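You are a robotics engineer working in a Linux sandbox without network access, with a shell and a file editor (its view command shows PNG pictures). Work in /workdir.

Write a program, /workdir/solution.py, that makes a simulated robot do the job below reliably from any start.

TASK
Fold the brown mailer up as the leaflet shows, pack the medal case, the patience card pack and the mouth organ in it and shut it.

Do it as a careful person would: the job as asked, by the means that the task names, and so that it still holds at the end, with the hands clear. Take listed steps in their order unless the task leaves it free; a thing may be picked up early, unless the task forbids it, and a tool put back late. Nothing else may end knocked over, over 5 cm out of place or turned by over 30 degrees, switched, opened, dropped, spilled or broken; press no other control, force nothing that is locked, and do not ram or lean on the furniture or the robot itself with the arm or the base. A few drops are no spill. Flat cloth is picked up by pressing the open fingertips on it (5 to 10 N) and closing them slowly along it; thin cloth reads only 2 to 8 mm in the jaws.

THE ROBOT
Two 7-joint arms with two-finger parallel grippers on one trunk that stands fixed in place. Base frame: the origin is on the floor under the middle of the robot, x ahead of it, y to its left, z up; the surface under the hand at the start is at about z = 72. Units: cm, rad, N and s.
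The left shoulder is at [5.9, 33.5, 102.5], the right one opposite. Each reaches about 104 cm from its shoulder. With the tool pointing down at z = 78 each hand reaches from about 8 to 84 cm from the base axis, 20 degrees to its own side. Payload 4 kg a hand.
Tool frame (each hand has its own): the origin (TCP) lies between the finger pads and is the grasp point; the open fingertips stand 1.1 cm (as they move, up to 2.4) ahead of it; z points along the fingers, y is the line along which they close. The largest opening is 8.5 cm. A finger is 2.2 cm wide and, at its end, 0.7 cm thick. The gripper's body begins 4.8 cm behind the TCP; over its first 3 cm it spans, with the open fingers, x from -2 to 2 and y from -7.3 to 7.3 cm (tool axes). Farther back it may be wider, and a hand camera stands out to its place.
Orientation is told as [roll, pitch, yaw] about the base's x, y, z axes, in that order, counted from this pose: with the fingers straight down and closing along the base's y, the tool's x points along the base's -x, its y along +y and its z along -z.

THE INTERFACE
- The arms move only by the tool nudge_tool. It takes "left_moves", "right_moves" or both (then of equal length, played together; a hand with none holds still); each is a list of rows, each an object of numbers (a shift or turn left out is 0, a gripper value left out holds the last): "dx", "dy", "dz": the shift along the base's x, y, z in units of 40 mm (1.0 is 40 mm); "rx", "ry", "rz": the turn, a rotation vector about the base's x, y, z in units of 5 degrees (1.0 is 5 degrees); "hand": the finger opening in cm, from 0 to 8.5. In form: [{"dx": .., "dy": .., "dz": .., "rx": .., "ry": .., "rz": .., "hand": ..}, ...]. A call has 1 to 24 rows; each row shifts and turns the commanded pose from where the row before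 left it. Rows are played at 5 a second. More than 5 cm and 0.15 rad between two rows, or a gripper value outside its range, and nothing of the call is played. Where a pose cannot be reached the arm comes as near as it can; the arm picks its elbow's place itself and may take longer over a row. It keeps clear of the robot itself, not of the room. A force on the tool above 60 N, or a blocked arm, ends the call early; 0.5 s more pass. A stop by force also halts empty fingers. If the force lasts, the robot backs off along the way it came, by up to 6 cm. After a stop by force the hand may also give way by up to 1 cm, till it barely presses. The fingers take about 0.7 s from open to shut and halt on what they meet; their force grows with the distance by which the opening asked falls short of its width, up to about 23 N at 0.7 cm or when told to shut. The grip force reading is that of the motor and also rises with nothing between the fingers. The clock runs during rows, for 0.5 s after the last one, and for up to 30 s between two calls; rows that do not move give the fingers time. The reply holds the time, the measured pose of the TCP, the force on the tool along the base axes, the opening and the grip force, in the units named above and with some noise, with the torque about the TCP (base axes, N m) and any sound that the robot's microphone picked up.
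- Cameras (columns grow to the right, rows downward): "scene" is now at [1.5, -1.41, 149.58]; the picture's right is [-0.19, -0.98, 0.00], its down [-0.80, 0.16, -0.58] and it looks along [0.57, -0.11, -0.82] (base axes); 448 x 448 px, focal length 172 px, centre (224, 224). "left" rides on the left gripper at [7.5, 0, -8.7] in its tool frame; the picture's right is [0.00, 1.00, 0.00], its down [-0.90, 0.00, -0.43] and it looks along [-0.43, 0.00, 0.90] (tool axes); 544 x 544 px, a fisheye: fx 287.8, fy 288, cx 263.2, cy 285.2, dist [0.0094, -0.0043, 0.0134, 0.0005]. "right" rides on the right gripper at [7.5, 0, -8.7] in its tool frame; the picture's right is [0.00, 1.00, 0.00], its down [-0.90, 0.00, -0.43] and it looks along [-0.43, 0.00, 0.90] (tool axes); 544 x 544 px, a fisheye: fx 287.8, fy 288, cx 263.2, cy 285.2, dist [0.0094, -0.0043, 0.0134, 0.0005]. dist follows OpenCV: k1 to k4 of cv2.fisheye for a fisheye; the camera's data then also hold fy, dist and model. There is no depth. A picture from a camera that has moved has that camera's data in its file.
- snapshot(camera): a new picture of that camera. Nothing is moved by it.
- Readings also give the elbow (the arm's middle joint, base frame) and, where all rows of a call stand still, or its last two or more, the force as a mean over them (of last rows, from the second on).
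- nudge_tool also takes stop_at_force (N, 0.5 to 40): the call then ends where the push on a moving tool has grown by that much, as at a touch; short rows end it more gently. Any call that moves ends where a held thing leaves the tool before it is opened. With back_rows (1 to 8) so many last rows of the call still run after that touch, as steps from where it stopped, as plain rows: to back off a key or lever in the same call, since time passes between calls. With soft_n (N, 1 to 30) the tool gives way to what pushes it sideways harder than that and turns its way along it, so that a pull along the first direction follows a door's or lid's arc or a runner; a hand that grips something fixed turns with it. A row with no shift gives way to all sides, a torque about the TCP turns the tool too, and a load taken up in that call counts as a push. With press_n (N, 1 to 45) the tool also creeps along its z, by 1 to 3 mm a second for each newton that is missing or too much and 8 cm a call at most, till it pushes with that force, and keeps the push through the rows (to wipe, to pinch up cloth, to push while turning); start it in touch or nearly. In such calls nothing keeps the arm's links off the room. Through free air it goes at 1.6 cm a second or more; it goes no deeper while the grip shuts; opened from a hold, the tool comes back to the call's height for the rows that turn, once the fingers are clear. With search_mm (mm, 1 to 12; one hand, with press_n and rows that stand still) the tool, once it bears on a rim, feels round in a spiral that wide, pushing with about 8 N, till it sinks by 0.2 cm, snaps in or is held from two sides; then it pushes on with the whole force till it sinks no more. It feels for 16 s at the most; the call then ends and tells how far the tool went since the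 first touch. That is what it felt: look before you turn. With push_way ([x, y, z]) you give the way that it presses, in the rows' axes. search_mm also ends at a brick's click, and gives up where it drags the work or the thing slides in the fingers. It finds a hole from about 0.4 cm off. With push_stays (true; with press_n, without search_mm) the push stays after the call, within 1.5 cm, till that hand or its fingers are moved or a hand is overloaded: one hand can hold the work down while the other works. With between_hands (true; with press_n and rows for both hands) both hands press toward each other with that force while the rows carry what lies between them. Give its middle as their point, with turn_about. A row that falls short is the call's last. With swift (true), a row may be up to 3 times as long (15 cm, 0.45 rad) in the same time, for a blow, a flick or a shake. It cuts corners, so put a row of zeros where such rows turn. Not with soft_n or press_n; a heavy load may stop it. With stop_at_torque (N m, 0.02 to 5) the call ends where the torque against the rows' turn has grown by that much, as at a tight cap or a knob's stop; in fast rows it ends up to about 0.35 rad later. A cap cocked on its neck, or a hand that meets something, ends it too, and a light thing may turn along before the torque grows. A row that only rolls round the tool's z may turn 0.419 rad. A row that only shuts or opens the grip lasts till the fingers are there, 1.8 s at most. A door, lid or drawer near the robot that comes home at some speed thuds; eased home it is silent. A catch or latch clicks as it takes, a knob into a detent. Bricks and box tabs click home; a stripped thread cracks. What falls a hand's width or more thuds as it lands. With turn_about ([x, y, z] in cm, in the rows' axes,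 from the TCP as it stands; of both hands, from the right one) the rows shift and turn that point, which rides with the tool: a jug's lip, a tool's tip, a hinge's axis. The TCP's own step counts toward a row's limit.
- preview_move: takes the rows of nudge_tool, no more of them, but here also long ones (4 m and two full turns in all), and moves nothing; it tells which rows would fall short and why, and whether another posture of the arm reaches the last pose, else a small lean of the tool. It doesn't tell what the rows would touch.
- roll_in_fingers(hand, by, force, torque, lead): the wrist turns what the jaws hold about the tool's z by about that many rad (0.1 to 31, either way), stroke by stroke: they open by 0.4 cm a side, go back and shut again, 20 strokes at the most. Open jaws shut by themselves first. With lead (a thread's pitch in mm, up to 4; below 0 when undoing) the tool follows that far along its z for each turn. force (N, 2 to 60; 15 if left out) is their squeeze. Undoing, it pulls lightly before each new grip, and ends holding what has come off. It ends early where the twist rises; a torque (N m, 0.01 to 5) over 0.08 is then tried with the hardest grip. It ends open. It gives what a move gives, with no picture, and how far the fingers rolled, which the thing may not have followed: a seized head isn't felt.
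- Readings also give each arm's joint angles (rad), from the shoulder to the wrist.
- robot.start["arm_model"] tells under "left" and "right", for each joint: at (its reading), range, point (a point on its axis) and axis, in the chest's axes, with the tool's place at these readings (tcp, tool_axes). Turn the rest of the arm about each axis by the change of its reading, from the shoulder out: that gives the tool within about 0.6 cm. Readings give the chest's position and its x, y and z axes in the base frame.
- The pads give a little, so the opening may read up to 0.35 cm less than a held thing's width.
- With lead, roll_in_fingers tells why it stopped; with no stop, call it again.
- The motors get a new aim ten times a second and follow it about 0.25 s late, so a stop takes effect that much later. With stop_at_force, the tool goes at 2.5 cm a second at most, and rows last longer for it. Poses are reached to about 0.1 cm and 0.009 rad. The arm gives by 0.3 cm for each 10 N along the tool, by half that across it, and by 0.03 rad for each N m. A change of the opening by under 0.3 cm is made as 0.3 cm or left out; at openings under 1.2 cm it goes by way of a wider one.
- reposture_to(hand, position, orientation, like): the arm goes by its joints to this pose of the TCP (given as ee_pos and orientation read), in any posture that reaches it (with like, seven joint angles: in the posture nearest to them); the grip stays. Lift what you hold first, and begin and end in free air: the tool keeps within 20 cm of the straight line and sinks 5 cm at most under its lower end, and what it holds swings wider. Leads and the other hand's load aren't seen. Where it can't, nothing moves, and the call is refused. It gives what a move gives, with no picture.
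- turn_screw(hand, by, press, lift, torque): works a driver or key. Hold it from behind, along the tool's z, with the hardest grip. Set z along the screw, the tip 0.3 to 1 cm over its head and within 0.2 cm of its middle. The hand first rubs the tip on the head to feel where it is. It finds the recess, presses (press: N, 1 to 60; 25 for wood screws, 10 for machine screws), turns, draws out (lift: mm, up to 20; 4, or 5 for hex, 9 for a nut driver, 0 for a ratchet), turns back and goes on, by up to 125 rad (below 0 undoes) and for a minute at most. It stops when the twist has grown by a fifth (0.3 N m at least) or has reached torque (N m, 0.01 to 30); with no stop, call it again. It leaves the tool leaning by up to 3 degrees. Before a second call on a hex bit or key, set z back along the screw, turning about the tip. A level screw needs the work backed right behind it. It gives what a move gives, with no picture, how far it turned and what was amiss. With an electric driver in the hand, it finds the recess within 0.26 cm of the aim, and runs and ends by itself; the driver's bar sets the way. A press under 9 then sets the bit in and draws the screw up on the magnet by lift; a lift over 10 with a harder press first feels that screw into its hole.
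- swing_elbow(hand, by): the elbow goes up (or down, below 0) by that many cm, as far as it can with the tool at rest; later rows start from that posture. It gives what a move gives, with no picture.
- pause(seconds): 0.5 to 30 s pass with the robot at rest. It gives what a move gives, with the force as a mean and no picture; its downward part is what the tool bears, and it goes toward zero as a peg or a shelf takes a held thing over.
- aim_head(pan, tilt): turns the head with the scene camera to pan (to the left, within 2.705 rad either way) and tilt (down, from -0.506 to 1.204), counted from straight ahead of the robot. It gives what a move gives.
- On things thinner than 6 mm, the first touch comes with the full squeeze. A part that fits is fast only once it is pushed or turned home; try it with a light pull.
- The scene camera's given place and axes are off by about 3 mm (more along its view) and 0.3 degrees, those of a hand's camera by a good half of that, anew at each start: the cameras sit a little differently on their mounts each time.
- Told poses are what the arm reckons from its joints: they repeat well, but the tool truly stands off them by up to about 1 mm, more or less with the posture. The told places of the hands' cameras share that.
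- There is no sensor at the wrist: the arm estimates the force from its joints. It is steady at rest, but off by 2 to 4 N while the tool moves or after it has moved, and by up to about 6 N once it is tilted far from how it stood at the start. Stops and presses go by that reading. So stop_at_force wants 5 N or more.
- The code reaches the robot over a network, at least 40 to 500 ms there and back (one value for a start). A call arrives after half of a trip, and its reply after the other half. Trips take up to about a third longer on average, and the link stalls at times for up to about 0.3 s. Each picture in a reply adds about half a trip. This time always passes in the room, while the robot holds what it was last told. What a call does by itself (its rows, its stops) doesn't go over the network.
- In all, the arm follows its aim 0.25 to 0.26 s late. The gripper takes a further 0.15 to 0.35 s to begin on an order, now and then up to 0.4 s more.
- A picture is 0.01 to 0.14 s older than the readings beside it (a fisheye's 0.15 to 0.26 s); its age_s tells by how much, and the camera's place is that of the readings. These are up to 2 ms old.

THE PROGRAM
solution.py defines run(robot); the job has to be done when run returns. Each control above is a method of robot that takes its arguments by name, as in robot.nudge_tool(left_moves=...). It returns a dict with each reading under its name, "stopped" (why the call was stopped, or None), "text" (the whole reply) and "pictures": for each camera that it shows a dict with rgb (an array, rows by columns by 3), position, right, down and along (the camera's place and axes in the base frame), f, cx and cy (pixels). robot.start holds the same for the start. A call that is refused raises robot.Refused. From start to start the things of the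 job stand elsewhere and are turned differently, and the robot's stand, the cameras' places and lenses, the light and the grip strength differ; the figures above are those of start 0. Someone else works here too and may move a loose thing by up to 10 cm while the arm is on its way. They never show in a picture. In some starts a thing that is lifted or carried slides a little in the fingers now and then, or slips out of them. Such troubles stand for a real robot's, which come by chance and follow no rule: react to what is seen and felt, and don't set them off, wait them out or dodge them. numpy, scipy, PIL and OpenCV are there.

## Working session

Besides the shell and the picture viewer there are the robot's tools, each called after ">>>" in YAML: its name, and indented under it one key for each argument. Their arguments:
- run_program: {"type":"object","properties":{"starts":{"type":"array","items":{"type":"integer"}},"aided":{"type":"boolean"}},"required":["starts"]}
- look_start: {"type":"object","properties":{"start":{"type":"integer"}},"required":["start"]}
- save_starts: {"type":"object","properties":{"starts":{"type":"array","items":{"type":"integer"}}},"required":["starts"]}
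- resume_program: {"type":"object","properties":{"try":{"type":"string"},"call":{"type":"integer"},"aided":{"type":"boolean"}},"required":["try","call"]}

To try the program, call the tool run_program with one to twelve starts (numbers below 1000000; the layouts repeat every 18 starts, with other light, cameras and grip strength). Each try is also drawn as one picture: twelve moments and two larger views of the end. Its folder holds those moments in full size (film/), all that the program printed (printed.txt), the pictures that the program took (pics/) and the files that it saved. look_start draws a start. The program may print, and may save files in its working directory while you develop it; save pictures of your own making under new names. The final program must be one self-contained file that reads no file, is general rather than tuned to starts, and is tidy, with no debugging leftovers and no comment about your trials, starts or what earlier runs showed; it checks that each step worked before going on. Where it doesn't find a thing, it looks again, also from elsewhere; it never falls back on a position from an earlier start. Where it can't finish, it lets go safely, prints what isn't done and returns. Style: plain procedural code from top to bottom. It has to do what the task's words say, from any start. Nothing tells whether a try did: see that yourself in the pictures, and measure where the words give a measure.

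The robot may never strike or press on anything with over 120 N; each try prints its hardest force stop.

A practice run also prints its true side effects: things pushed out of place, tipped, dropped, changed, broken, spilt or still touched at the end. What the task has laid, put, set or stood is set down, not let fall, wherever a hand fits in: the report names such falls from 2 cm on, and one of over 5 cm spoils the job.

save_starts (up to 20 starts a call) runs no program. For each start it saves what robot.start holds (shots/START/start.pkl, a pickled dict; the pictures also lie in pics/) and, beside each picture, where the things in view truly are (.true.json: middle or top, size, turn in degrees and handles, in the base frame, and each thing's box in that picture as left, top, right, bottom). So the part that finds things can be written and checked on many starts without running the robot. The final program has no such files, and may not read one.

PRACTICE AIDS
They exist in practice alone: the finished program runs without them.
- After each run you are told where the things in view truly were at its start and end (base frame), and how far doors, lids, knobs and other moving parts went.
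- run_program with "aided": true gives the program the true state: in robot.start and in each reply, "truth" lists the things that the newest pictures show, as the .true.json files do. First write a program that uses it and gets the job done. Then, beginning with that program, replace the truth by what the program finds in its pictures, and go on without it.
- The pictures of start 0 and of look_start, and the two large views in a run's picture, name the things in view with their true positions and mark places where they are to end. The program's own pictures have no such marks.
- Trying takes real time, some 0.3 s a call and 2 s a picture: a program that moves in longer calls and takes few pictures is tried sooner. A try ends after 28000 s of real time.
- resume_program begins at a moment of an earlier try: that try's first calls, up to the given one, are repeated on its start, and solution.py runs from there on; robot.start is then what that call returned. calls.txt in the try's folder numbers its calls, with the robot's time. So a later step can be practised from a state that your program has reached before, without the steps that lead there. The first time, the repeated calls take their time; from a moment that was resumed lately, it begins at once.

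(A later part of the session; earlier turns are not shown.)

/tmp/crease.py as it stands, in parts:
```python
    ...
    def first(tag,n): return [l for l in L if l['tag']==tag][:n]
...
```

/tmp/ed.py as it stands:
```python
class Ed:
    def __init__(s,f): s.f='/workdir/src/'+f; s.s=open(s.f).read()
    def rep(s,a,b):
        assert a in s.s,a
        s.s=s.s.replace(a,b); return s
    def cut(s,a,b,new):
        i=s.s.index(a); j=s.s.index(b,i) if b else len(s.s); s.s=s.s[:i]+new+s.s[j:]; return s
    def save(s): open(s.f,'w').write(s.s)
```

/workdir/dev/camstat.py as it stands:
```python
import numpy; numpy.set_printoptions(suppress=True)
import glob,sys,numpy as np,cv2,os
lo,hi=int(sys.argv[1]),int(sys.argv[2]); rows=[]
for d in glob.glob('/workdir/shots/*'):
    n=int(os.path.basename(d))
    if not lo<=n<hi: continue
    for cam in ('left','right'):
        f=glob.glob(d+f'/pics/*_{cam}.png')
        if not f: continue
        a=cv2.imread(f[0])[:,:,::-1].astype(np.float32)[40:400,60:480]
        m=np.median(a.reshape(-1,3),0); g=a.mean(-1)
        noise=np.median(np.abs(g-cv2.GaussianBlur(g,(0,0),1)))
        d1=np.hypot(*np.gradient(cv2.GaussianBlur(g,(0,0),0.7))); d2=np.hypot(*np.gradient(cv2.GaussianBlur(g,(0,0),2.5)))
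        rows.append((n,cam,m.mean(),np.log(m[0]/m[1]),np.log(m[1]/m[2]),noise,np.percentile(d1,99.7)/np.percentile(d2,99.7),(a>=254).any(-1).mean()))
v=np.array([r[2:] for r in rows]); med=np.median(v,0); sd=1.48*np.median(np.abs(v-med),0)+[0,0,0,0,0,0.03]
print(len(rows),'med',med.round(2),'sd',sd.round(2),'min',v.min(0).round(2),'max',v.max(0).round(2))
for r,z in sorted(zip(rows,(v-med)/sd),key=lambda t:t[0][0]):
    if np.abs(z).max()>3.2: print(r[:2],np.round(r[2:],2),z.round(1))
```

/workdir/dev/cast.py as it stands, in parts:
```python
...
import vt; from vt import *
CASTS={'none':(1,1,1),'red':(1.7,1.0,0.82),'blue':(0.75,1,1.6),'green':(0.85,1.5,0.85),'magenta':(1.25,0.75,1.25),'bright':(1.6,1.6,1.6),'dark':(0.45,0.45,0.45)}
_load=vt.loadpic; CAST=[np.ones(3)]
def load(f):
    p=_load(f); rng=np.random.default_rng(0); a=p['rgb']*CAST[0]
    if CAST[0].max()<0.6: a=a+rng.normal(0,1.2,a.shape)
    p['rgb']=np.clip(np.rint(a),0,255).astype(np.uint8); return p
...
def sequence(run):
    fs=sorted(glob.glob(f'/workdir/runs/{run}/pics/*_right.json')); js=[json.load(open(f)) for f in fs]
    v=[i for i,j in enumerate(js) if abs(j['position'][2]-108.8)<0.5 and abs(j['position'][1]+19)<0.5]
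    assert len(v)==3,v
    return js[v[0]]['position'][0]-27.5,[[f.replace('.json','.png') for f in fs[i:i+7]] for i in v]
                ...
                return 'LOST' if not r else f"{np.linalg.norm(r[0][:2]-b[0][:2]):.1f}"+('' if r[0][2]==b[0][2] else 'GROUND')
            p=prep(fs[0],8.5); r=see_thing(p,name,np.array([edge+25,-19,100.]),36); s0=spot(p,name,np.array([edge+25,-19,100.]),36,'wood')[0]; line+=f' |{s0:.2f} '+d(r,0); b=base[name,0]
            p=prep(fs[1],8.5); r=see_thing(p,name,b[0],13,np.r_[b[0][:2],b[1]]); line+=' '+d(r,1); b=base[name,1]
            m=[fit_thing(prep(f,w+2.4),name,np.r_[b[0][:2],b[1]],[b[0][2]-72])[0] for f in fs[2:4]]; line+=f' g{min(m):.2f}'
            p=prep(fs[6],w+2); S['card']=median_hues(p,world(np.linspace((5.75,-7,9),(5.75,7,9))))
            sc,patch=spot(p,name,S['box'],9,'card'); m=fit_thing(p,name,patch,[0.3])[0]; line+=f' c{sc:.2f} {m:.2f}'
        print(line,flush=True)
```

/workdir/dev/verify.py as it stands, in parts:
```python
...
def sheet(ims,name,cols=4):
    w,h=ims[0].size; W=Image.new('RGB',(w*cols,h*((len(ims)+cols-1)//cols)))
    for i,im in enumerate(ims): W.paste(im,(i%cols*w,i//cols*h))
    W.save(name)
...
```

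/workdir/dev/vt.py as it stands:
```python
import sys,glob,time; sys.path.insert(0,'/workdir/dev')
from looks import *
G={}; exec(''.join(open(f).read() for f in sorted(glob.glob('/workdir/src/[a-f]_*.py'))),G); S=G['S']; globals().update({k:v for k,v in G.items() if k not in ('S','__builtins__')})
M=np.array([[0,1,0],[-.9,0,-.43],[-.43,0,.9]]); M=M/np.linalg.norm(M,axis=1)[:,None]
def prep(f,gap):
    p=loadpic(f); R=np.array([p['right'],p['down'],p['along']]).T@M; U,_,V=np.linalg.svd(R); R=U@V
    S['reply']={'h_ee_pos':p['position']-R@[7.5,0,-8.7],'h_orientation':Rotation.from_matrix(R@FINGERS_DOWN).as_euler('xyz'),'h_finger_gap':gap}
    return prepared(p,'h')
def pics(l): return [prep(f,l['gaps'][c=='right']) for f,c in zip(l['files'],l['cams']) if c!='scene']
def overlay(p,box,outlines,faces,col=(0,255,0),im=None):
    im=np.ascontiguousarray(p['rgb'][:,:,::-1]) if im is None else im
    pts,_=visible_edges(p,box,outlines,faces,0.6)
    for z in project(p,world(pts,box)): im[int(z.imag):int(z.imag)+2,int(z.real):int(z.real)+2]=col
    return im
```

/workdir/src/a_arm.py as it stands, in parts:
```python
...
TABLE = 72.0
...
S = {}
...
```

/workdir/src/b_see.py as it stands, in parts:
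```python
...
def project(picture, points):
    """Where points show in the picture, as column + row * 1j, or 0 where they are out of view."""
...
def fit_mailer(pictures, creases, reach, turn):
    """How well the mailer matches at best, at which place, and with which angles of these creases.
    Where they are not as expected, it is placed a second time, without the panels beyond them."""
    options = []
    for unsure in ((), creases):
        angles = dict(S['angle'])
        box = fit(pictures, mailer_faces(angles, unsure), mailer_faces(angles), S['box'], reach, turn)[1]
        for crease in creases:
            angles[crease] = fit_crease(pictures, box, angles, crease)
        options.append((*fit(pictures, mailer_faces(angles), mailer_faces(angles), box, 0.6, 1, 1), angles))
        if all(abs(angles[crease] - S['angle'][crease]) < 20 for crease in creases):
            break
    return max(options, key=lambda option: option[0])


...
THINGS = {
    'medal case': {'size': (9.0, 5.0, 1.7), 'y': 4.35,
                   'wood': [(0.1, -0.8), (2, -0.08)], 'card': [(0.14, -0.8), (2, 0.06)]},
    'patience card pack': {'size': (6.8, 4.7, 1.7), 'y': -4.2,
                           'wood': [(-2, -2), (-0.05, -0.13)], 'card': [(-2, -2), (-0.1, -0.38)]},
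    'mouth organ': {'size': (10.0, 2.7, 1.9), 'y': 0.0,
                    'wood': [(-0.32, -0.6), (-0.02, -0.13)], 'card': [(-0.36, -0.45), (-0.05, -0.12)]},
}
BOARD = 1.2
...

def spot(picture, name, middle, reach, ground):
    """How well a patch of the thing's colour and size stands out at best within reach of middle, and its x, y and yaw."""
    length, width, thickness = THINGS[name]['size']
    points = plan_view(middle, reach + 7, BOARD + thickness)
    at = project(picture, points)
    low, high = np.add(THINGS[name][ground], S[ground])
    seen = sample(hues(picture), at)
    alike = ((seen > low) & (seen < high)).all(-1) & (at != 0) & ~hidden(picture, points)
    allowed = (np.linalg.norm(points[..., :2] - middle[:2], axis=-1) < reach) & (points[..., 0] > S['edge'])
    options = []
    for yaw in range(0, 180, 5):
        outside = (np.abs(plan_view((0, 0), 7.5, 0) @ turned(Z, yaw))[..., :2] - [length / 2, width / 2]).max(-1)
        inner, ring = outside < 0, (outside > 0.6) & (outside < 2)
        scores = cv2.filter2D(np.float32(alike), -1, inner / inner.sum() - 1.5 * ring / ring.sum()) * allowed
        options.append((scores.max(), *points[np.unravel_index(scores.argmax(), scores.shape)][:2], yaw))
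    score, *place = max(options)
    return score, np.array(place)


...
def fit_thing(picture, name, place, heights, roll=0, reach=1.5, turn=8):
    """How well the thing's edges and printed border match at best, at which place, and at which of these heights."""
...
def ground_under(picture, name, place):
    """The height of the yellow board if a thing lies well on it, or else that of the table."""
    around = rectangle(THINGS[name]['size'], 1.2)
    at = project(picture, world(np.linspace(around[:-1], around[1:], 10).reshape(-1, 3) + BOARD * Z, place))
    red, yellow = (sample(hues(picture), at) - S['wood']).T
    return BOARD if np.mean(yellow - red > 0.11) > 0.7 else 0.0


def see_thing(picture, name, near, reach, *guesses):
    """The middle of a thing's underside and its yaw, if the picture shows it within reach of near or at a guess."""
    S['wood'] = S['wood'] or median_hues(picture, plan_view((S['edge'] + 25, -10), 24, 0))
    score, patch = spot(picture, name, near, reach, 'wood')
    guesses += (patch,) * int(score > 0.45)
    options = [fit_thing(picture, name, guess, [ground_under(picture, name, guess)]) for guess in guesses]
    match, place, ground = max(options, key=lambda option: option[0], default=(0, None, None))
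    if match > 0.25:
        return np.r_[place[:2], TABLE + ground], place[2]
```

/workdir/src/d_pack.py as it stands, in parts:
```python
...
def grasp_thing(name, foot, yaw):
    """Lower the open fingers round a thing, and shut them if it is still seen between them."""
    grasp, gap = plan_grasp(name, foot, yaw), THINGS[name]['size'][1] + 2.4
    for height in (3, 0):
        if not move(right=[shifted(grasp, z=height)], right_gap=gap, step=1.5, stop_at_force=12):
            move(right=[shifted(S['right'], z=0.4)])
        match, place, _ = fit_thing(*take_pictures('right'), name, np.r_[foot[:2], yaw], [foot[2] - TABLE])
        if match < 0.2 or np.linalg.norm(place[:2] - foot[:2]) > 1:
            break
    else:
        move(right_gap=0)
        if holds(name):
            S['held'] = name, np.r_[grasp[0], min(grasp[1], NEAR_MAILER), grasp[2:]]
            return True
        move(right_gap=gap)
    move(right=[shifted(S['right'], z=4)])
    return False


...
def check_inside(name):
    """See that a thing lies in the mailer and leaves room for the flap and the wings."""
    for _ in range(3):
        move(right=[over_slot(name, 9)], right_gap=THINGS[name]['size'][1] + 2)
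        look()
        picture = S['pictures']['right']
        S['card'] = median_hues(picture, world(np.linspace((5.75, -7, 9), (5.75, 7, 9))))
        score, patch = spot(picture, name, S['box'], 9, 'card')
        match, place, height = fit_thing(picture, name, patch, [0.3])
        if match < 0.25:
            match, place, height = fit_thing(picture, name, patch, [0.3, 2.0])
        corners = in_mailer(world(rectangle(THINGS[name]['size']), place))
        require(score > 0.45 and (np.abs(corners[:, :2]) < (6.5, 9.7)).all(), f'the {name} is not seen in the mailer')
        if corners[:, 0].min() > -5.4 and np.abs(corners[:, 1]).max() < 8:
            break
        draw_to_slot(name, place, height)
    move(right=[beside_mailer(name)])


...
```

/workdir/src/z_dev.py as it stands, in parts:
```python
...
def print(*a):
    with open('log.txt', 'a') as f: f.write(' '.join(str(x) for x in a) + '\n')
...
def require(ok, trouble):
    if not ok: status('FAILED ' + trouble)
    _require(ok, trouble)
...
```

>>> save_starts:
  starts: [2060,2061,2062,2063,2064,2065,2066,2067,2068,2069,2070,2071,2072,2073,2074,2075,2076,2077,2078,2079]

```text
shots/2060: start.pkl, pics/000_scene.true.json, pics/000_right.true.json, pics/000_left.true.json
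shots/2061: start.pkl, pics/000_scene.true.json, pics/000_right.true.json, pics/000_left.true.json
shots/2062: start.pkl, pics/000_scene.true.json, pics/000_right.true.json, pics/000_left.true.json
shots/2063: start.pkl, pics/000_scene.true.json, pics/000_right.true.json, pics/000_left.true.json
shots/2064: start.pkl, pics/000_scene.true.json, pics/000_right.true.json, pics/000_left.true.json
shots/2065: start.pkl, pics/000_scene.true.json, pics/000_right.true.json, pics/000_left.true.json
shots/2066: start.pkl, pics/000_scene.true.json, pics/000_right.true.json, pics/000_left.true.json
shots/2067: start.pkl, pics/000_scene.true.json, pics/000_right.true.json, pics/000_left.true.json
shots/2068: start.pkl, pics/000_scene.true.json, pics/000_right.true.json, pics/000_left.true.json
shots/2069: start.pkl, pics/000_scene.true.json, pics/000_right.true.json, pics/000_left.true.json
shots/2070: start.pkl, pics/000_scene.true.json, pics/000_right.true.json, pics/000_left.true.json
shots/2071: start.pkl, pics/000_scene.true.json, pics/000_right.true.json, pics/000_left.true.json
shots/2072: start.pkl, pics/000_scene.true.json, pics/000_right.true.json, pics/000_left.true.json
shots/2073: start.pkl, pics/000_scene.true.json, pics/000_right.true.json, pics/000_left.true.json
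shots/2074: start.pkl, pics/000_scene.true.json, pics/000_right.true.json, pics/000_left.true.json
shots/2075: start.pkl, pics/000_scene.true.json, pics/000_right.true.json, pics/000_left.true.json
shots/2076: start.pkl, pics/000_scene.true.json, pics/000_right.true.json, pics/000_left.true.json
shots/2077: start.pkl, pics/000_scene.true.json, pics/000_right.true.json, pics/000_left.true.json
shots/2078: start.pkl, pics/000_scene.true.json, pics/000_right.true.json, pics/000_left.true.json
shots/2079: start.pkl, pics/000_scene.true.json, pics/000_right.true.json, pics/000_left.true.json
```

```bash
cd /workdir; sed -i 's/^import glob/import numpy; numpy.set_printoptions(suppress=True)\nimport glob/' dev/camstat.py; python3 dev/camstat.py 0 1000000
```

```text
196 med [134.5    0.14   0.23   0.87   2.08   0.  ] sd [20.47  0.04  0.06  0.26  0.16  0.03] min [80.33  0.05 -0.03  0.53  1.74  0.  ] max [204.33   0.37   0.42   1.56   2.5    0.2 ]
(9, 'left') [170.33   0.37   0.26   0.97   2.19   0.2 ] [1.8 5.7 0.5 0.4 0.7 6.6]
(2001, 'right') [103.67   0.11   0.01   0.69   2.08   0.  ] [-1.5 -0.8 -4.1 -0.7 -0.   0. ]
(2002, 'left') [204.33   0.14   0.19   0.84   2.02   0.19] [ 3.4 -0.1 -0.8 -0.1 -0.4  6.5]
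(2002, 'right') [194.     0.14   0.2    1.     1.78   0.13] [ 2.9 -0.1 -0.7  0.5 -1.9  4.4]
(2020, 'right') [111.33   0.17   0.04   0.63   2.13   0.  ] [-1.1  0.7 -3.5 -0.9  0.3  0. ]
(2037, 'right') [116.33   0.06  -0.03   0.79   1.82   0.  ] [-0.9 -2.1 -4.7 -0.3 -1.6  0. ]
(2050, 'right') [102.67   0.12   0.05   0.85   1.81   0.  ] [-1.6 -0.5 -3.3 -0.1 -1.7  0. ]
(2068, 'left') [181.     0.14   0.22   0.8    1.99   0.13] [ 2.3 -0.2 -0.3 -0.3 -0.6  4.4]
(2075, 'right') [96.    0.27  0.42  1.08  2.32  0.  ] [-1.9  3.2  3.3  0.8  1.5  0. ]
```

```bash
cd /workdir; cat > /tmp/t3.py <<'E'
import sys; sys.argv=['x','']; exec(open('/workdir/dev/cast.py').read())
ims=[]
for run,cast,k in (('72','bright',0),('72','bright',2),('72','blue',2),('78','bright',2),('78','blue',2),('77','blue',2)):
    edge,seq=sequence('075_start'+run); CAST[0]=np.array(CASTS[cast],float); S.update(edge=edge,wood=None); name=list(THINGS)[k]
    near=np.array([edge+25,-19,100.]); see_thing(prep(seq[0][0],8.5),'medal case',near,36)
    p=prep(seq[k][0],8.5); sc,patch=spot(p,name,near,36,'wood'); g=ground_under(p,name,patch)
    print(run,cast,name,np.round(S['wood'],2),round(sc,2),patch,g,[np.round(fit_thing(p,name,patch,[z])[0],2) for z in (0,1.2)])
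    im=np.ascontiguousarray(p['rgb'][:,:,::-1]); z=project(p,np.array([[patch[0],patch[1],75.]]))[0]; cv2.circle(im,(int(z.real),int(z.imag)),12,(0,0,255),2); ims.append(im)
sheet(ims,'/tmp/a.png',3,420)
E
python3 /tmp/t3.py
```

```text
72 bright medal case [0.   0.14] 0.73 [ 49.48 -51.     0.  ] 0.0 [np.float64(0.1), np.float64(0.13)]
72 bright mouth organ [0.   0.14] 0.1 [ 49.73  13.5  135.  ] 0.0 [np.float64(0.1), np.float64(0.1)]
72 blue mouth organ [-0.13 -0.19] 0.8 [ 78.48 -50.5    0.  ] 0.0 [np.float64(0.18), np.float64(0.18)]
78 bright mouth organ [0.01 0.25] 0.05 [ 50.   13.5 125. ] 0.0 [np.float64(0.11), np.float64(0.13)]
78 blue mouth organ [-0.13 -0.18] 0.66 [41.5  8.  90. ] 0.0 [np.float64(0.14), np.float64(0.12)]
77 blue mouth organ [-0.14 -0.23] 0.6 [ 41.36   8.   115.  ] 0.0 [np.float64(0.18), np.float64(0.15)]
```

View /tmp/a.png

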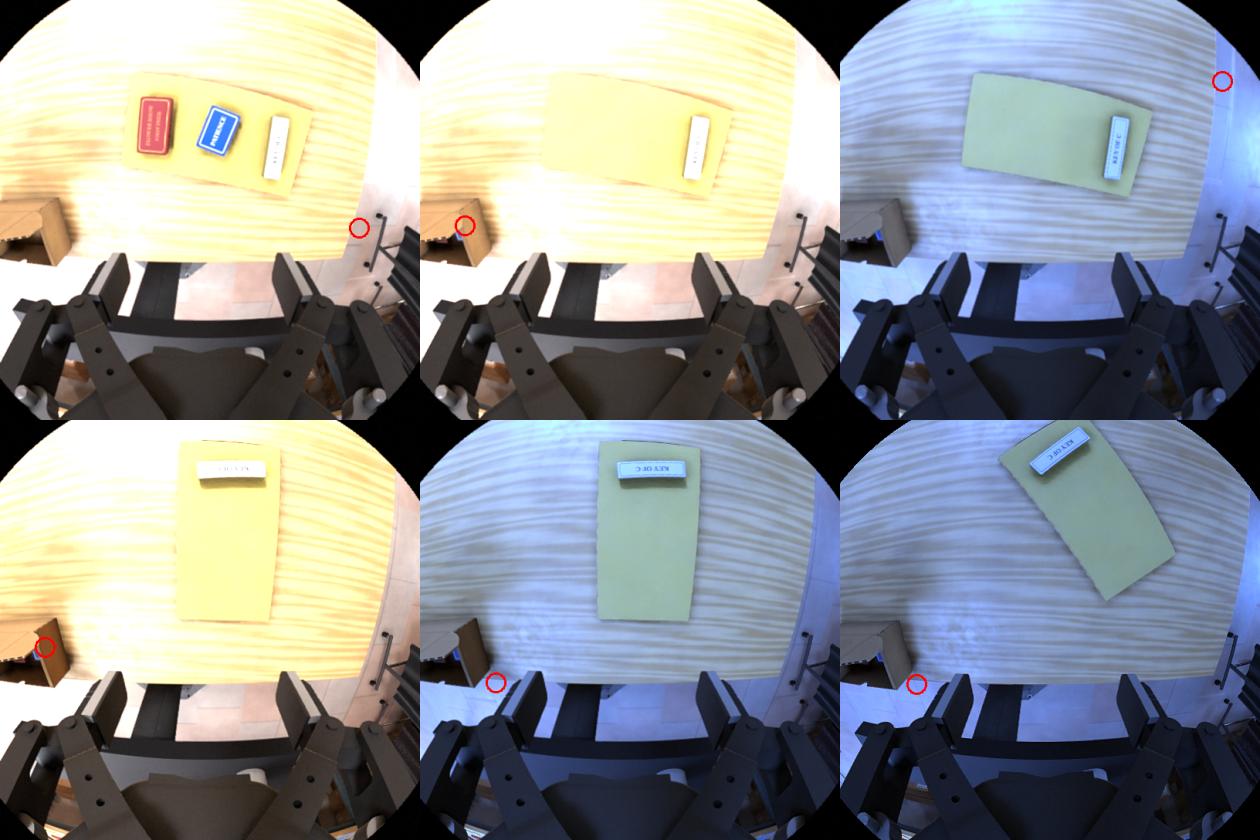

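```bash
cd /workdir; python3 - <<'E'
import glob,json,numpy as np,os
for d in sorted(glob.glob('runs/075_*')):
    fs=sorted(glob.glob(d+'/pics/*_right.json')); s=''
    for f in fs:
        n=int(f[-14:-11]); j=json.load(open(f)); p=j['position']
        if os.path.exists(f'{d}/pics/{n-1:03d}_left.json') or n==0: continue
        s+=' |V' if p[2]>108 else f' ({p[0]:.0f},{p[1]:.0f})' if p[2]>92.5 else '.'
    print(d[9:],s)
E
```

```text
start69  |V (57,-24).. |V (64,-19).. |V (73,-14)..
start70  (41,10) |V (75,-6).. |V (66,-4). |V (73,-6).. |V (57,-1)..
start71  |V (75,-18).. |V (66,-17).. |V (56,-14)..
start72  |V (69,-12).. |V (68,-22).. |V (66,-31)..
start74  |V (72,-20).. |V (63,-27).. |V (56,-31). |V (61,-27)..
start75  |V (67,-8).. |V (77,-12).. |V (83,-16). |V (76,-14)..
start76  |V (65,-14).. |V (71,-22).. |V (76,-30)..
start77  |V (69,-35).. |V (76,-29).. |V (83,-25)..
start78  |V (60,-20).. |V (70,-20).. |V (75,-21)..
start79  (38,25) |V (68,-0)... |V (69,-10).. |V (69,-19)..
start80  |V (55,-22).. |V (65,-19).. |V (75,-23). |V (68,-21)..
start81  |V (62,-15).. |V (72,-18).. |V (79,-20).. |V (64,-12)..
```

```bash
cd /workdir; cp -r src /tmp/src_075; python3 - <<'E'
import sys; sys.path.insert(0,'/tmp')
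from ed import Ed
e=Ed('b_see.py')
e.rep('''def spot(picture, name, middle, reach, ground):
    """How well a patch of the thing's colour and size stands out at best within reach of middle, and its x, y and yaw."""''',
'''def spots(picture, name, middle, reach, ground):
    """The x, y and yaw of up to three patches of the thing's colour and size within reach of middle, the clearest first."""''')
e.rep('''    options = []
    for yaw in range(0, 180, 5):''','''    scores = []
    for yaw in range(0, 180, 5):''')
e.rep('''        scores = cv2.filter2D(np.float32(alike), -1, inner / inner.sum() - 1.5 * ring / ring.sum()) * allowed
        options.append((scores.max(), *points[np.unravel_index(scores.argmax(), scores.shape)][:2], yaw))
    score, *place = max(options)
    return score, np.array(place)
''','''        scores.append(cv2.filter2D(np.float32(alike), -1, inner / inner.sum() - 1.5 * ring / ring.sum()) * allowed)
    best, yaws = np.max(scores, 0), 5 * np.argmax(scores, 0)
    peaks = best * (best == maximum_filter(best, 21))
    clearest = zip(*np.unravel_index(np.argsort(-peaks, axis=None)[:3], peaks.shape))
    return [np.r_[points[i][:2], yaws[i]] for i in clearest if peaks[i] > 0.45]
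''')
e.rep('''    score, patch = spot(picture, name, near, reach, 'wood')
    guesses += (patch,) * int(score > 0.45)
    options = [fit_thing(picture, name, guess, [ground_under(picture, name, guess)]) for guess in guesses]
''','''    options = [fit_thing(picture, name, guess, [ground_under(picture, name, guess)])
               for guess in (*guesses, *spots(picture, name, near, reach, 'wood'))]
''')
e.rep("[(-0.32, -0.6), (-0.02, -0.13)]","[(-0.32, -0.6), (0.01, -0.13)]")
e.save()
e=Ed('d_pack.py')
e.rep('''        score, patch = spot(picture, name, S['box'], 9, 'card')
        match, place, height = fit_thing(picture, name, patch, [0.3])
        if match < 0.25:
            match, place, height = fit_thing(picture, name, patch, [0.3, 2.0])
''','''        patches = spots(picture, name, S['box'], 9, 'card')
        require(patches, f'the {name} is not seen in the mailer')
        match, place, height = fit_thing(picture, name, patches[0], [0.3])
        if match < 0.25:
            match, place, height = fit_thing(picture, name, patches[0], [0.3, 2.0])
''')
e.rep('''require(score > 0.45 and (np.abs(corners[:, :2]) < (6.5, 9.7)).all(), f'the {name} is not seen in the mailer')''',
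'''require((np.abs(corners[:, :2]) < (6.5, 9.7)).all(), f'the {name} does not lie within the walls')''')
e.rep("np.r_[foot[:2], yaw], [foot[2] - TABLE])\n        if match < 0.2 or","np.r_[foot[:2], yaw], [0, BOARD])\n        if match < 0.16 or")
e.save()
s=open('/workdir/dev/cast.py').read()
s=s.replace("s0=spot(p,name,np.array([edge+25,-19,100.]),36,'wood')[0]; line+=f' |{s0:.2f} '","s0=len(spots(p,name,np.array([edge+25,-19,100.]),36,'wood')); line+=f' |{s0} '")
s=s.replace("sc,patch=spot(p,name,S['box'],9,'card'); m=fit_thing(p,name,patch,[0.3])[0]; line+=f' c{sc:.2f} {m:.2f}'","pp=spots(p,name,S['box'],9,'card'); m=fit_thing(p,name,pp[0],[0.3])[0] if pp else -1; line+=f' c{len(pp)} {m:.2f}'")
s=s.replace("[b[0][2]-72])[0] for f","[0,1.2])[0] for f").replace("'bright':(1.6,1.6,1.6)","'bright':(1.6,1.6,1.6),'light':(1.35,1.35,1.35)")
open('/workdir/dev/cast.py','w').write(s)
E
time (python3 dev/cast.py red,blue,green,light,bright,dark 69 72 76 > /tmp/c1 & python3 dev/cast.py red,blue,green,light,bright,dark 77 78 71 > /tmp/c2; wait); cat /tmp/c1 /tmp/c2
```

```text
69 none    |1 0.0 0.0 g0.45 c2 0.37 |3 0.0 0.0 g0.42 c1 0.48 |3 0.0 0.0 g0.41 c1 0.28
69 red     |3 0.0 0.2 g0.44 c2 0.40 |2 0.0 0.0 g0.42 c1 0.48 |3 0.0 0.0 g0.39 c1 0.28
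69 blue    |1 0.0 0.0 g0.45 c1 0.39 |3 0.0 0.0 g0.42 c1 0.48 |3 0.1 0.0 g0.41 c3 0.28
69 green   |2 0.0 0.0 g0.45 c2 0.16 |3 0.0 0.0 g0.42 c2 0.48 |3 0.0 0.0 g0.41 c2 0.28
69 light   |1 0.0 0.0 g0.45 c2 0.39 |3 0.0 0.0 g0.42 c1 0.48 |3 0.0 0.0 g0.41 c1 0.28
69 bright  |2 0.0 0.1 g0.45 c1 0.36 |3 0.0 0.0 g0.42 c1 0.48 |3 0.0 0.0 g0.39 c1 0.28
69 dark    |1 0.0 0.0 g0.41 c2 0.30 |3 0.1 0.0 g0.41 c1 0.41 |2 0.0 0.0 g0.36 c1 0.24
72 none    |1 0.0 0.0 g0.44 c1 0.41 |3 0.0 0.0 g0.43 c1 0.50 |3 0.0 0.0 g0.41 c1 0.35
72 red     |1 0.0 0.0 g0.43 c2 0.41 |2 0.0 0.1GROUND g0.43 c1 0.50 |2 0.1 0.0GROUND g0.40 c1 0.35
72 blue    |1 0.0 0.0 g0.44 c2 0.42 |2 0.1 0.0 g0.43 c1 0.50 |2 LOST 0.0 g0.42 c2 0.34
72 green   |3 0.0 0.0 g0.44 c2 0.20 |2 0.0 0.1 g0.43 c1 0.50 |1 0.1 0.1 g0.41 c2 0.34
72 light   |1 0.0 0.0 g0.44 c1 0.42 |1 0.0 0.1 g0.43 c1 0.50 |3 0.1 0.0 g0.40 c1 0.35
72 bright  |3 0.0 0.0 g0.43 c1 0.42 |1 0.0 0.0 g0.43 c1 0.50 |3 0.1 0.0 g0.37 c1 0.35
72 dark    |1 0.0 0.0 g0.43 c2 0.36 |3 0.0 0.1 g0.43 c1 0.45 |3 0.0 0.0 g0.38 c1 0.30
76 none    |3 0.0 0.0 g0.40 c1 0.41 |2 0.0 0.0 g0.47 c1 0.50 |3 0.0 0.0 g0.47 c1 0.35
76 red     |2 0.0 0.0 g0.39 c2 0.40 |3 0.1 0.3GROUND g0.48 c1 0.50 |2 0.5GROUND 0.0 g0.47 c1 0.34
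76 blue    |3 0.0 0.0 g0.40 c1 0.41 |1 0.0 0.0 g0.48 c1 0.50 |3 LOST 0.1 g0.49 c2 0.35
76 green   |3 0.1 0.0 g0.40 c2 0.19 |1 0.0 0.0 g0.48 c1 0.50 |2 0.0 0.1 g0.49 c2 0.34
76 light   |3 0.0 0.0 g0.40 c1 0.41 |2 0.0 0.0 g0.48 c1 0.50 |1 0.1 0.1 g0.45 c1 0.35
76 bright  |2 0.0 0.0 g0.39 c1 0.41 |2 0.0 0.0 g0.48 c1 0.50 |3 0.1 0.1 g0.37 c1 0.34
76 dark    |2 0.0 0.0 g0.38 c1 0.35 |2 0.0 0.0 g0.51 c1 0.43 |2 0.0 0.1 g0.45 c1 0.26
77 none    |2 0.0 0.0 g0.41 c1 0.44 |3 0.0 0.0 g0.48 c1 0.52 |2 0.0 0.0 g0.46 c2 0.41
77 red     |1 0.0 0.0 g0.41 c2 0.43 |2 0.1 0.1 g0.48 c1 0.52 |3 0.0 0.0 g0.46 c1 0.40
77 blue    |3 0.0 0.0 g0.41 c2 0.44 |2 0.1 0.0 g0.48 c1 0.53 |1 LOST 0.0 g0.47 c2 0.41
77 green   |1 0.0 0.0 g0.40 c2 0.17 |2 0.0 0.0 g0.48 c1 0.52 |2 0.0 0.0 g0.46 c2 0.40
77 light   |2 0.0 0.0 g0.41 c1 0.44 |3 0.0 0.0 g0.48 c1 0.52 |3 0.1 0.0 g0.46 c1 0.41
77 bright  |2 0.0 0.0 g0.41 c1 0.44 |2 0.1 0.0 g0.49 c1 0.52 |3 0.0 0.0 g0.46 c1 0.41
77 dark    |1 0.1 0.0 g0.37 c1 0.36 |2 0.1 0.0 g0.48 c1 0.45 |2 0.0 0.0 g0.41 c1 0.32
78 none    |3 0.0 0.0 g0.44 c1 0.42 |3 0.0 0.0 g0.43 c1 0.51 |3 0.0 0.0 g0.46 c3 0.35
78 red     |3 0.0 0.0 g0.45 c1 0.42 |3 0.0 0.0 g0.42 c1 0.51 |2 0.1 0.0 g0.46 c1 0.35
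78 blue    |3 0.0 0.0 g0.44 c1 0.43 |2 0.0 0.1 g0.43 c1 0.51 |1 LOST 0.1 g0.47 c1 0.35
78 green   |2 0.0 0.0 g0.45 c1 0.19 |1 0.0 0.1 g0.43 c1 0.51 |1 LOST 0.0 g0.46 c2 0.35
78 light   |2 0.0 0.0 g0.45 c1 0.42 |3 0.0 0.1 g0.43 c1 0.51 |3 0.1 0.1 g0.44 c1 0.35
78 bright  |2 0.0 0.0 g0.45 c1 0.42 |1 0.0 0.0 g0.42 c1 0.51 |2 0.4GROUND 0.0 g0.39 c1 0.34
78 dark    |1 0.0 0.0 g0.46 c1 0.34 |3 0.0 0.0 g0.43 c1 0.43 |3 0.0 0.0 g0.44 c1 0.26
71 none    |1 0.0 0.0 g0.42 c1 0.39 |3 0.0 0.0 g0.48 c1 0.49 |3 0.0 0.0 g0.45 c1 0.35
71 red     |1 0.0 0.1 g0.42 c2 0.40 |1 0.0 0.2GROUND g0.48 c1 0.49 |3 0.0 0.0 g0.43 c1 0.35
71 blue    |1 0.0 0.1 g0.42 c1 0.41 |3 0.0 0.0 g0.48 c2 0.49 |3 0.1 0.1 g0.45 c1 0.34
71 green   |2 0.0 0.0 g0.43 c2 0.15 |3 0.0 0.0 g0.48 c2 0.49 |3 0.0 0.0 g0.44 c2 0.34
71 light   |1 0.0 0.1 g0.43 c1 0.40 |3 0.0 0.0 g0.48 c1 0.49 |3 0.1 0.0 g0.45 c1 0.34
71 bright  |1 0.0 0.1 g0.43 c1 0.41 |1 0.0 0.0 g0.48 c1 0.49 |2 0.2 0.1 g0.39 c1 0.34
71 dark    |1 0.0 0.1 g0.41 c1 0.35 |2 0.0 0.0 g0.49 c1 0.42 |3 0.1 0.0 g0.39 c1 0.30
real	3m12.824s
user	6m16.699s
sys	0m2.489s
```

```bash
cd /workdir; cat > dev/reg.py <<'E'
import sys,json,glob,os; sys.path.insert(0,'/workdir/dev')
import vt; from vt import *
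O={}; exec(''.join(open(f).read() for f in sorted(glob.glob('/tmp/src_075/[a-f]_*.py'))),O)
n=0
for d in sorted(sum((glob.glob(f'/workdir/runs/{t}_start*') for t in sys.argv[1:]),[])):
    fs=sorted(glob.glob(d+'/pics/*_right.json')); js=[json.load(open(f)) for f in fs]
    v=[i for i,j in enumerate(js) if abs(j['position'][2]-108.8)<0.5 and abs(j['position'][1]+19)<0.5 and j['position'][0]>60]
    if not v: continue
    edge=js[v[0]]['position'][0]-27.5
    for T in (S,O['S']): T.update(edge=edge,wood=None)
    for i in v:
        p=prep(fs[i].replace('.json','.png'),8.5); near=np.array([edge+25,-19,100.])
        for name in THINGS:
            a,b=O['see_thing'](p,name,near,36),see_thing(p,name,near,36); n+=bool(b)
            if bool(a)!=bool(b) or a and np.linalg.norm(a[0]-b[0])>0.35: print(d[14:],fs[i][-14:-11],name,a and np.round(a[0],1),b and np.round(b[0],1),flush=True)
print(n,'found')
E
time (python3 dev/reg.py 065 070 > /tmp/c1 & python3 dev/reg.py 068 075 > /tmp/c2; wait); cat /tmp/c1 /tmp/c2
```

```text
192 found
075_start80 261 mouth organ [ 68.7 -23.5  72. ] [ 68.7 -23.4  73.2]
168 found
real	7m25.199s
user	14m13.074s
sys	0m4.434s
```

```bash
cd /workdir; cat src/[a-f]_*.py > solution.py; cp solution.py dev/final_076.py; python3 -m py_compile solution.py; grep -n "spot(" solution.py
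```

```text
(no output)
```

>>> run_program:
  starts: [2002,2068,2075,2037,82,83,84,85,86,87,88,89]

```text
start 2002: the program ran to its end; ended at 778 s after 315 calls; force stops 0; side effects: none; picture: runs/080_start2002/film.png
truly, at the start (base frame, cm): brown mailer middle [59.3, 19.5, 72.1], turned -110.0 degrees; medal case middle [62.9, -16.1, 74.0], turned 38.0 degrees; brown mailer inside top [59.6, 19.4, 72.3], turned -110.0 degrees; patience card pack middle [69.1, -23.8, 74.0], turned 24.0 degrees; mouth organ middle [74.0, -31.9, 74.1], turned 40.0 degrees; brown mailer front wall middle [50.3, 22.7, 72.1], turned to 0.0 degrees (shut 90.0, open 0.0); brown mailer right front ear middle [46.3, 11.3, 72.1], turned to -0.0 degrees (shut 90.0, open 0.0); brown mailer right outer wall middle [54.7, 6.8, 72.1], turned to -0.0 degrees (shut 90.0, open 0.0); brown mailer right wall top middle [53.4, 3.0, 72.1], turned to 0.0 degrees (shut 90.0, open 0.0); brown mailer back wall middle [68.3, 16.3, 72.1], turned to -0.0 degrees (shut 90.0, open 0.0); brown mailer right back ear middle [64.0, 4.9, 72.1], turned to 0.0 degrees (shut 90.0, open 0.0); brown mailer right inner wall middle [52.0, -0.7, 72.1], turned to 0.0 degrees (shut 90.0, open 0.0); brown mailer left front ear middle [54.5, 34.1, 72.1], turned to -0.0 degrees (shut 90.0, open 0.0); brown mailer left outer wall middle [63.8, 32.2, 72.1], turned to -0.0 degrees (shut 90.0, open 0.0); brown mailer left back ear middle [72.2, 27.7, 72.1], turned to 0.0 degrees (shut 90.0, open 0.0); brown mailer left wall top middle [65.2, 36.0, 72.1], turned to 0.0 degrees (shut 90.0, open 0.0)
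truly, at the end (base frame, cm): brown mailer left wall top middle [49.0, 29.8, 79.5], turned to 86.2 degrees (shut 90.0, open 0.0); brown mailer left outer wall middle [49.0, 30.1, 75.8], turned to 89.6 degrees (shut 90.0, open 0.0); brown mailer lid middle [49.2, 20.3, 79.2], turned to 91.3 degrees (shut 90.0, open 0.0); brown mailer front wall middle [43.2, 20.2, 75.8], turned to 89.3 degrees (shut 90.0, open 0.0); brown mailer back wall middle [55.0, 20.4, 75.8], turned to 91.0 degrees (shut 90.0, open 0.0); brown mailer right wall top middle [49.3, 10.8, 79.5], turned to 86.2 degrees (shut 90.0, open 0.0); brown mailer right inner wall middle [49.3, 11.1, 75.9], turned to 93.2 degrees (shut 90.0, open 0.0); brown mailer right outer wall middle [49.3, 10.4, 75.8], turned to 89.6 degrees (shut 90.0, open 0.0); yellow job board middle [68.7, -24.0, 72.6], turned 34.0 degrees
truly, parts that move: brown mailer front wall turns from 90 (shut) to 0 (open) degrees: 0 at the start, 0 to 155.6 on the way, 89.3 at the end; brown mailer right front ear turns from 90 (shut) to 0 (open) degrees: -0 at the start, -59.5 to 147.2 on the way, 89.5 at the end; brown mailer right outer wall turns from 90 (shut) to 0 (open) degrees: -0 at the start, -0 to 89.9 on the way, 89.6 at the end; brown mailer right wall top turns from 90 (shut) to 0 (open) degrees: 0 at the start, 0 to 98.5 on the way, 86.2 at the end; brown mailer back wall turns from 90 (shut) to 0 (open) degrees: -0 at the start, -0 to 134.5 on the way, 91 at the end; brown mailer right back ear turns from 90 (shut) to 0 (open) degrees: 0 at the start, -0.5 to 147.3 on the way, 89.5 at the end; brown mailer right inner wall turns from 90 (shut) to 0 (open) degrees: 0 at the start, 0 to 108.5 on the way, 93.2 at the end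; brown mailer left front ear turns from 90 (shut) to 0 (open) degrees: -0 at the start, -59.5 to 145 on the way, 89.5 at the end
The mailer is folded, packed and shut.

start 2068: the program ran to its end; ended at 727 s after 303 calls; force stops 0; side effects: none; picture: runs/080_start2068/film.png
truly, at the start (base frame, cm): brown mailer middle [62.6, 30.6, 72.1], turned -43.0 degrees; medal case middle [74.5, -9.0, 74.0], turned -104.0 degrees; brown mailer inside top [62.8, 30.9, 72.3], turned -43.0 degrees; patience card pack middle [64.9, -6.8, 74.0], turned -118.0 degrees; mouth organ middle [56.0, -3.3, 74.1], turned -102.0 degrees; yellow job board middle [65.1, -6.3, 72.6], turned -108.0 degrees; brown mailer left front ear middle [47.3, 32.1, 72.1], turned to -0.0 degrees (shut 90.0, open 0.0); brown mailer left outer wall middle [52.8, 39.9, 72.1], turned to -0.0 degrees (shut 90.0, open 0.0); brown mailer left wall top middle [49.9, 42.6, 72.1], turned to 0.0 degrees (shut 90.0, open 0.0); brown mailer left inner wall middle [47.0, 45.3, 72.1], turned to 0.0 degrees (shut 90.0, open 0.0); brown mailer front wall middle [56.0, 23.7, 72.1], turned to 0.0 degrees (shut 90.0, open 0.0); brown mailer right front ear middle [64.9, 15.4, 72.1], turned to -0.0 degrees (shut 90.0, open 0.0); brown mailer left back ear middle [60.2, 45.8, 72.1], turned to 0.0 degrees (shut 90.0, open 0.0); brown mailer back wall middle [69.1, 37.5, 72.1], turned to -0.0 degrees (shut 90.0, open 0.0); brown mailer right inner wall middle [78.1, 15.9, 72.1], turned to 0.0 degrees (shut 90.0, open 0.0); brown mailer right wall top middle [75.3, 18.5, 72.1], turned to 0.0 degrees (shut 90.0, open 0.0)
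truly, at the end (base frame, cm): brown mailer left wall top middle [49.0, 29.8, 79.5], turned to 88.2 degrees (shut 90.0, open 0.0); brown mailer left outer wall middle [49.0, 30.1, 75.8], turned to 89.6 degrees (shut 90.0, open 0.0); brown mailer left lid wing middle [49.1, 28.7, 76.5], turned to 94.9 degrees (shut 90.0, open 0.0); brown mailer lid middle [49.0, 20.3, 79.2], turned to 91.3 degrees (shut 90.0, open 0.0); brown mailer front wall middle [43.0, 20.3, 75.8], turned to 89.3 degrees (shut 90.0, open 0.0); brown mailer back wall middle [54.8, 20.3, 75.8], turned to 91.0 degrees (shut 90.0, open 0.0); brown mailer right wall top middle [48.9, 10.8, 79.5], turned to 86.4 degrees (shut 90.0, open 0.0); brown mailer right inner wall middle [48.9, 11.1, 75.9], turned to 93.0 degrees (shut 90.0, open 0.0); brown mailer right outer wall middle [48.9, 10.4, 75.8], turned to 89.6 degrees (shut 90.0, open 0.0); yellow job board middle [65.1, -6.3, 72.6], turned -108.0 degrees
truly, parts that move: brown mailer left front ear turns from 90 (shut) to 0 (open) degrees: -0 at the start, -67.4 to 146.7 on the way, 89.5 at the end; brown mailer left outer wall turns from 90 (shut) to 0 (open) degrees: -0 at the start, -0.1 to 90 on the way, 89.6 at the end; brown mailer left wall top turns from 90 (shut) to 0 (open) degrees: 0 at the start, 0 to 98.5 on the way, 88.2 at the end; brown mailer left inner wall turns from 90 (shut) to 0 (open) degrees: 0 at the start, 0 to 109.5 on the way, 91.3 at the end; brown mailer front wall turns from 90 (shut) to 0 (open) degrees: 0 at the start, 0 to 158 on the way, 89.3 at the end; brown mailer right front ear turns from 90 (shut) to 0 (open) degrees: -0 at the start, -67.4 to 149.4 on the way, 89.5 at the end; brown mailer left back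 ear turns from 90 (shut) to 0 (open) degrees: 0 at the start, -0.3 to 142.3 on the way, 89.5 at the end; brown mailer back wall turns from 90 (shut) to 0 (open) degrees: -0 at the start, -0 to 134.3 on the way, 91 at the end
The mailer is folded, packed and shut.

start 2075: the program ran to its end; ended at 641 s after 294 calls; force stops 0; side effects: none; picture: runs/080_start2075/film.png
truly, at the start (base frame, cm): brown mailer middle [54.1, 14.7, 72.1], turned -62.0 degrees; medal case middle [66.9, -33.1, 74.0], turned 130.0 degrees; brown mailer inside top [54.4, 14.9, 72.3], turned -62.0 degrees; patience card pack middle [74.3, -26.6, 74.0], turned 116.0 degrees; mouth organ middle [82.2, -21.4, 74.1], turned 132.0 degrees; brown mailer front wall middle [45.7, 10.2, 72.1], turned to 0.0 degrees (shut 90.0, open 0.0); brown mailer back wall middle [62.5, 19.2, 72.1], turned to -0.0 degrees (shut 90.0, open 0.0); brown mailer left outer wall middle [47.6, 26.6, 72.1], turned to -0.0 degrees (shut 90.0, open 0.0); brown mailer left front ear middle [40.0, 20.9, 72.1], turned to -0.0 degrees (shut 90.0, open 0.0); brown mailer right outer wall middle [60.5, 2.8, 72.1], turned to -0.0 degrees (shut 90.0, open 0.0); brown mailer left back ear middle [56.6, 29.9, 72.1], turned to 0.0 degrees (shut 90.0, open 0.0); brown mailer right front ear middle [51.6, -0.5, 72.1], turned to -0.0 degrees (shut 90.0, open 0.0); brown mailer left wall top middle [45.7, 30.1, 72.1], turned to 0.0 degrees (shut 90.0, open 0.0); brown mailer right back ear middle [68.1, 8.5, 72.1], turned to 0.0 degrees (shut 90.0, open 0.0); brown mailer right wall top middle [62.4, -0.7, 72.1], turned to 0.0 degrees (shut 90.0, open 0.0); yellow job board middle [74.6, -27.0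, 72.6], turned 126.0 degrees
truly, at the end (base frame, cm): brown mailer left wall top middle [48.5, 29.9, 79.4], turned to 90.4 degrees (shut 90.0, open 0.0); brown mailer left outer wall middle [48.5, 30.2, 75.8], turned to 89.6 degrees (shut 90.0, open 0.0); brown mailer left lid wing middle [48.6, 28.9, 76.6], turned to 94.0 degrees (shut 90.0, open 0.0); brown mailer lid middle [48.6, 20.4, 79.3], turned to 90.5 degrees (shut 90.0, open 0.0); brown mailer front wall middle [42.6, 20.4, 75.8], turned to 89.3 degrees (shut 90.0, open 0.0); brown mailer back wall middle [54.4, 20.4, 75.8], turned to 91.0 degrees (shut 90.0, open 0.0); brown mailer right wall top middle [48.6, 10.9, 79.5], turned to 86.8 degrees (shut 90.0, open 0.0); brown mailer right inner wall middle [48.6, 11.2, 75.9], turned to 92.7 degrees (shut 90.0, open 0.0); brown mailer right outer wall middle [48.6, 10.5, 75.8], turned to 89.6 degrees (shut 90.0, open 0.0); yellow job board middle [74.6, -27.0, 72.6], turned 126.0 degrees
truly, parts that move: brown mailer front wall turns from 90 (shut) to 0 (open) degrees: 0 at the start, 0 to 158.3 on the way, 89.3 at the end; brown mailer back wall turns from 90 (shut) to 0 (open) degrees: -0 at the start, -0 to 134.3 on the way, 91 at the end; brown mailer left outer wall turns from 90 (shut) to 0 (open) degrees: -0 at the start, -0.1 to 90 on the way, 89.6 at the end; brown mailer left front ear turns from 90 (shut) to 0 (open) degrees: -0 at the start, -68.5 to 144.7 on the way, 89.5 at the end; brown mailer right outer wall turns from 90 (shut) to 0 (open) degrees: -0 at the start, -0 to 90 on the way, 89.6 at the end; brown mailer left back ear turns from 90 (shut) to 0 (open) degrees: 0 at the start, -0.3 to 141.9 on the way, 89.5 at the end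; brown mailer right front ear turns from 90 (shut) to 0 (open) degrees: -0 at the start, -68.5 to 148.8 on the way, 89.5 at the end; brown mailer left wall top turns from 90 (shut) to 0 (open) degrees: 0 at the start, 0 to 98.4 on the way, 90.4 at the end
The mailer is folded, packed and shut.

start 2037: the program ran to its end; ended at 599 s after 302 calls; force stops 0; side effects: none; picture: runs/080_start2037/film.png
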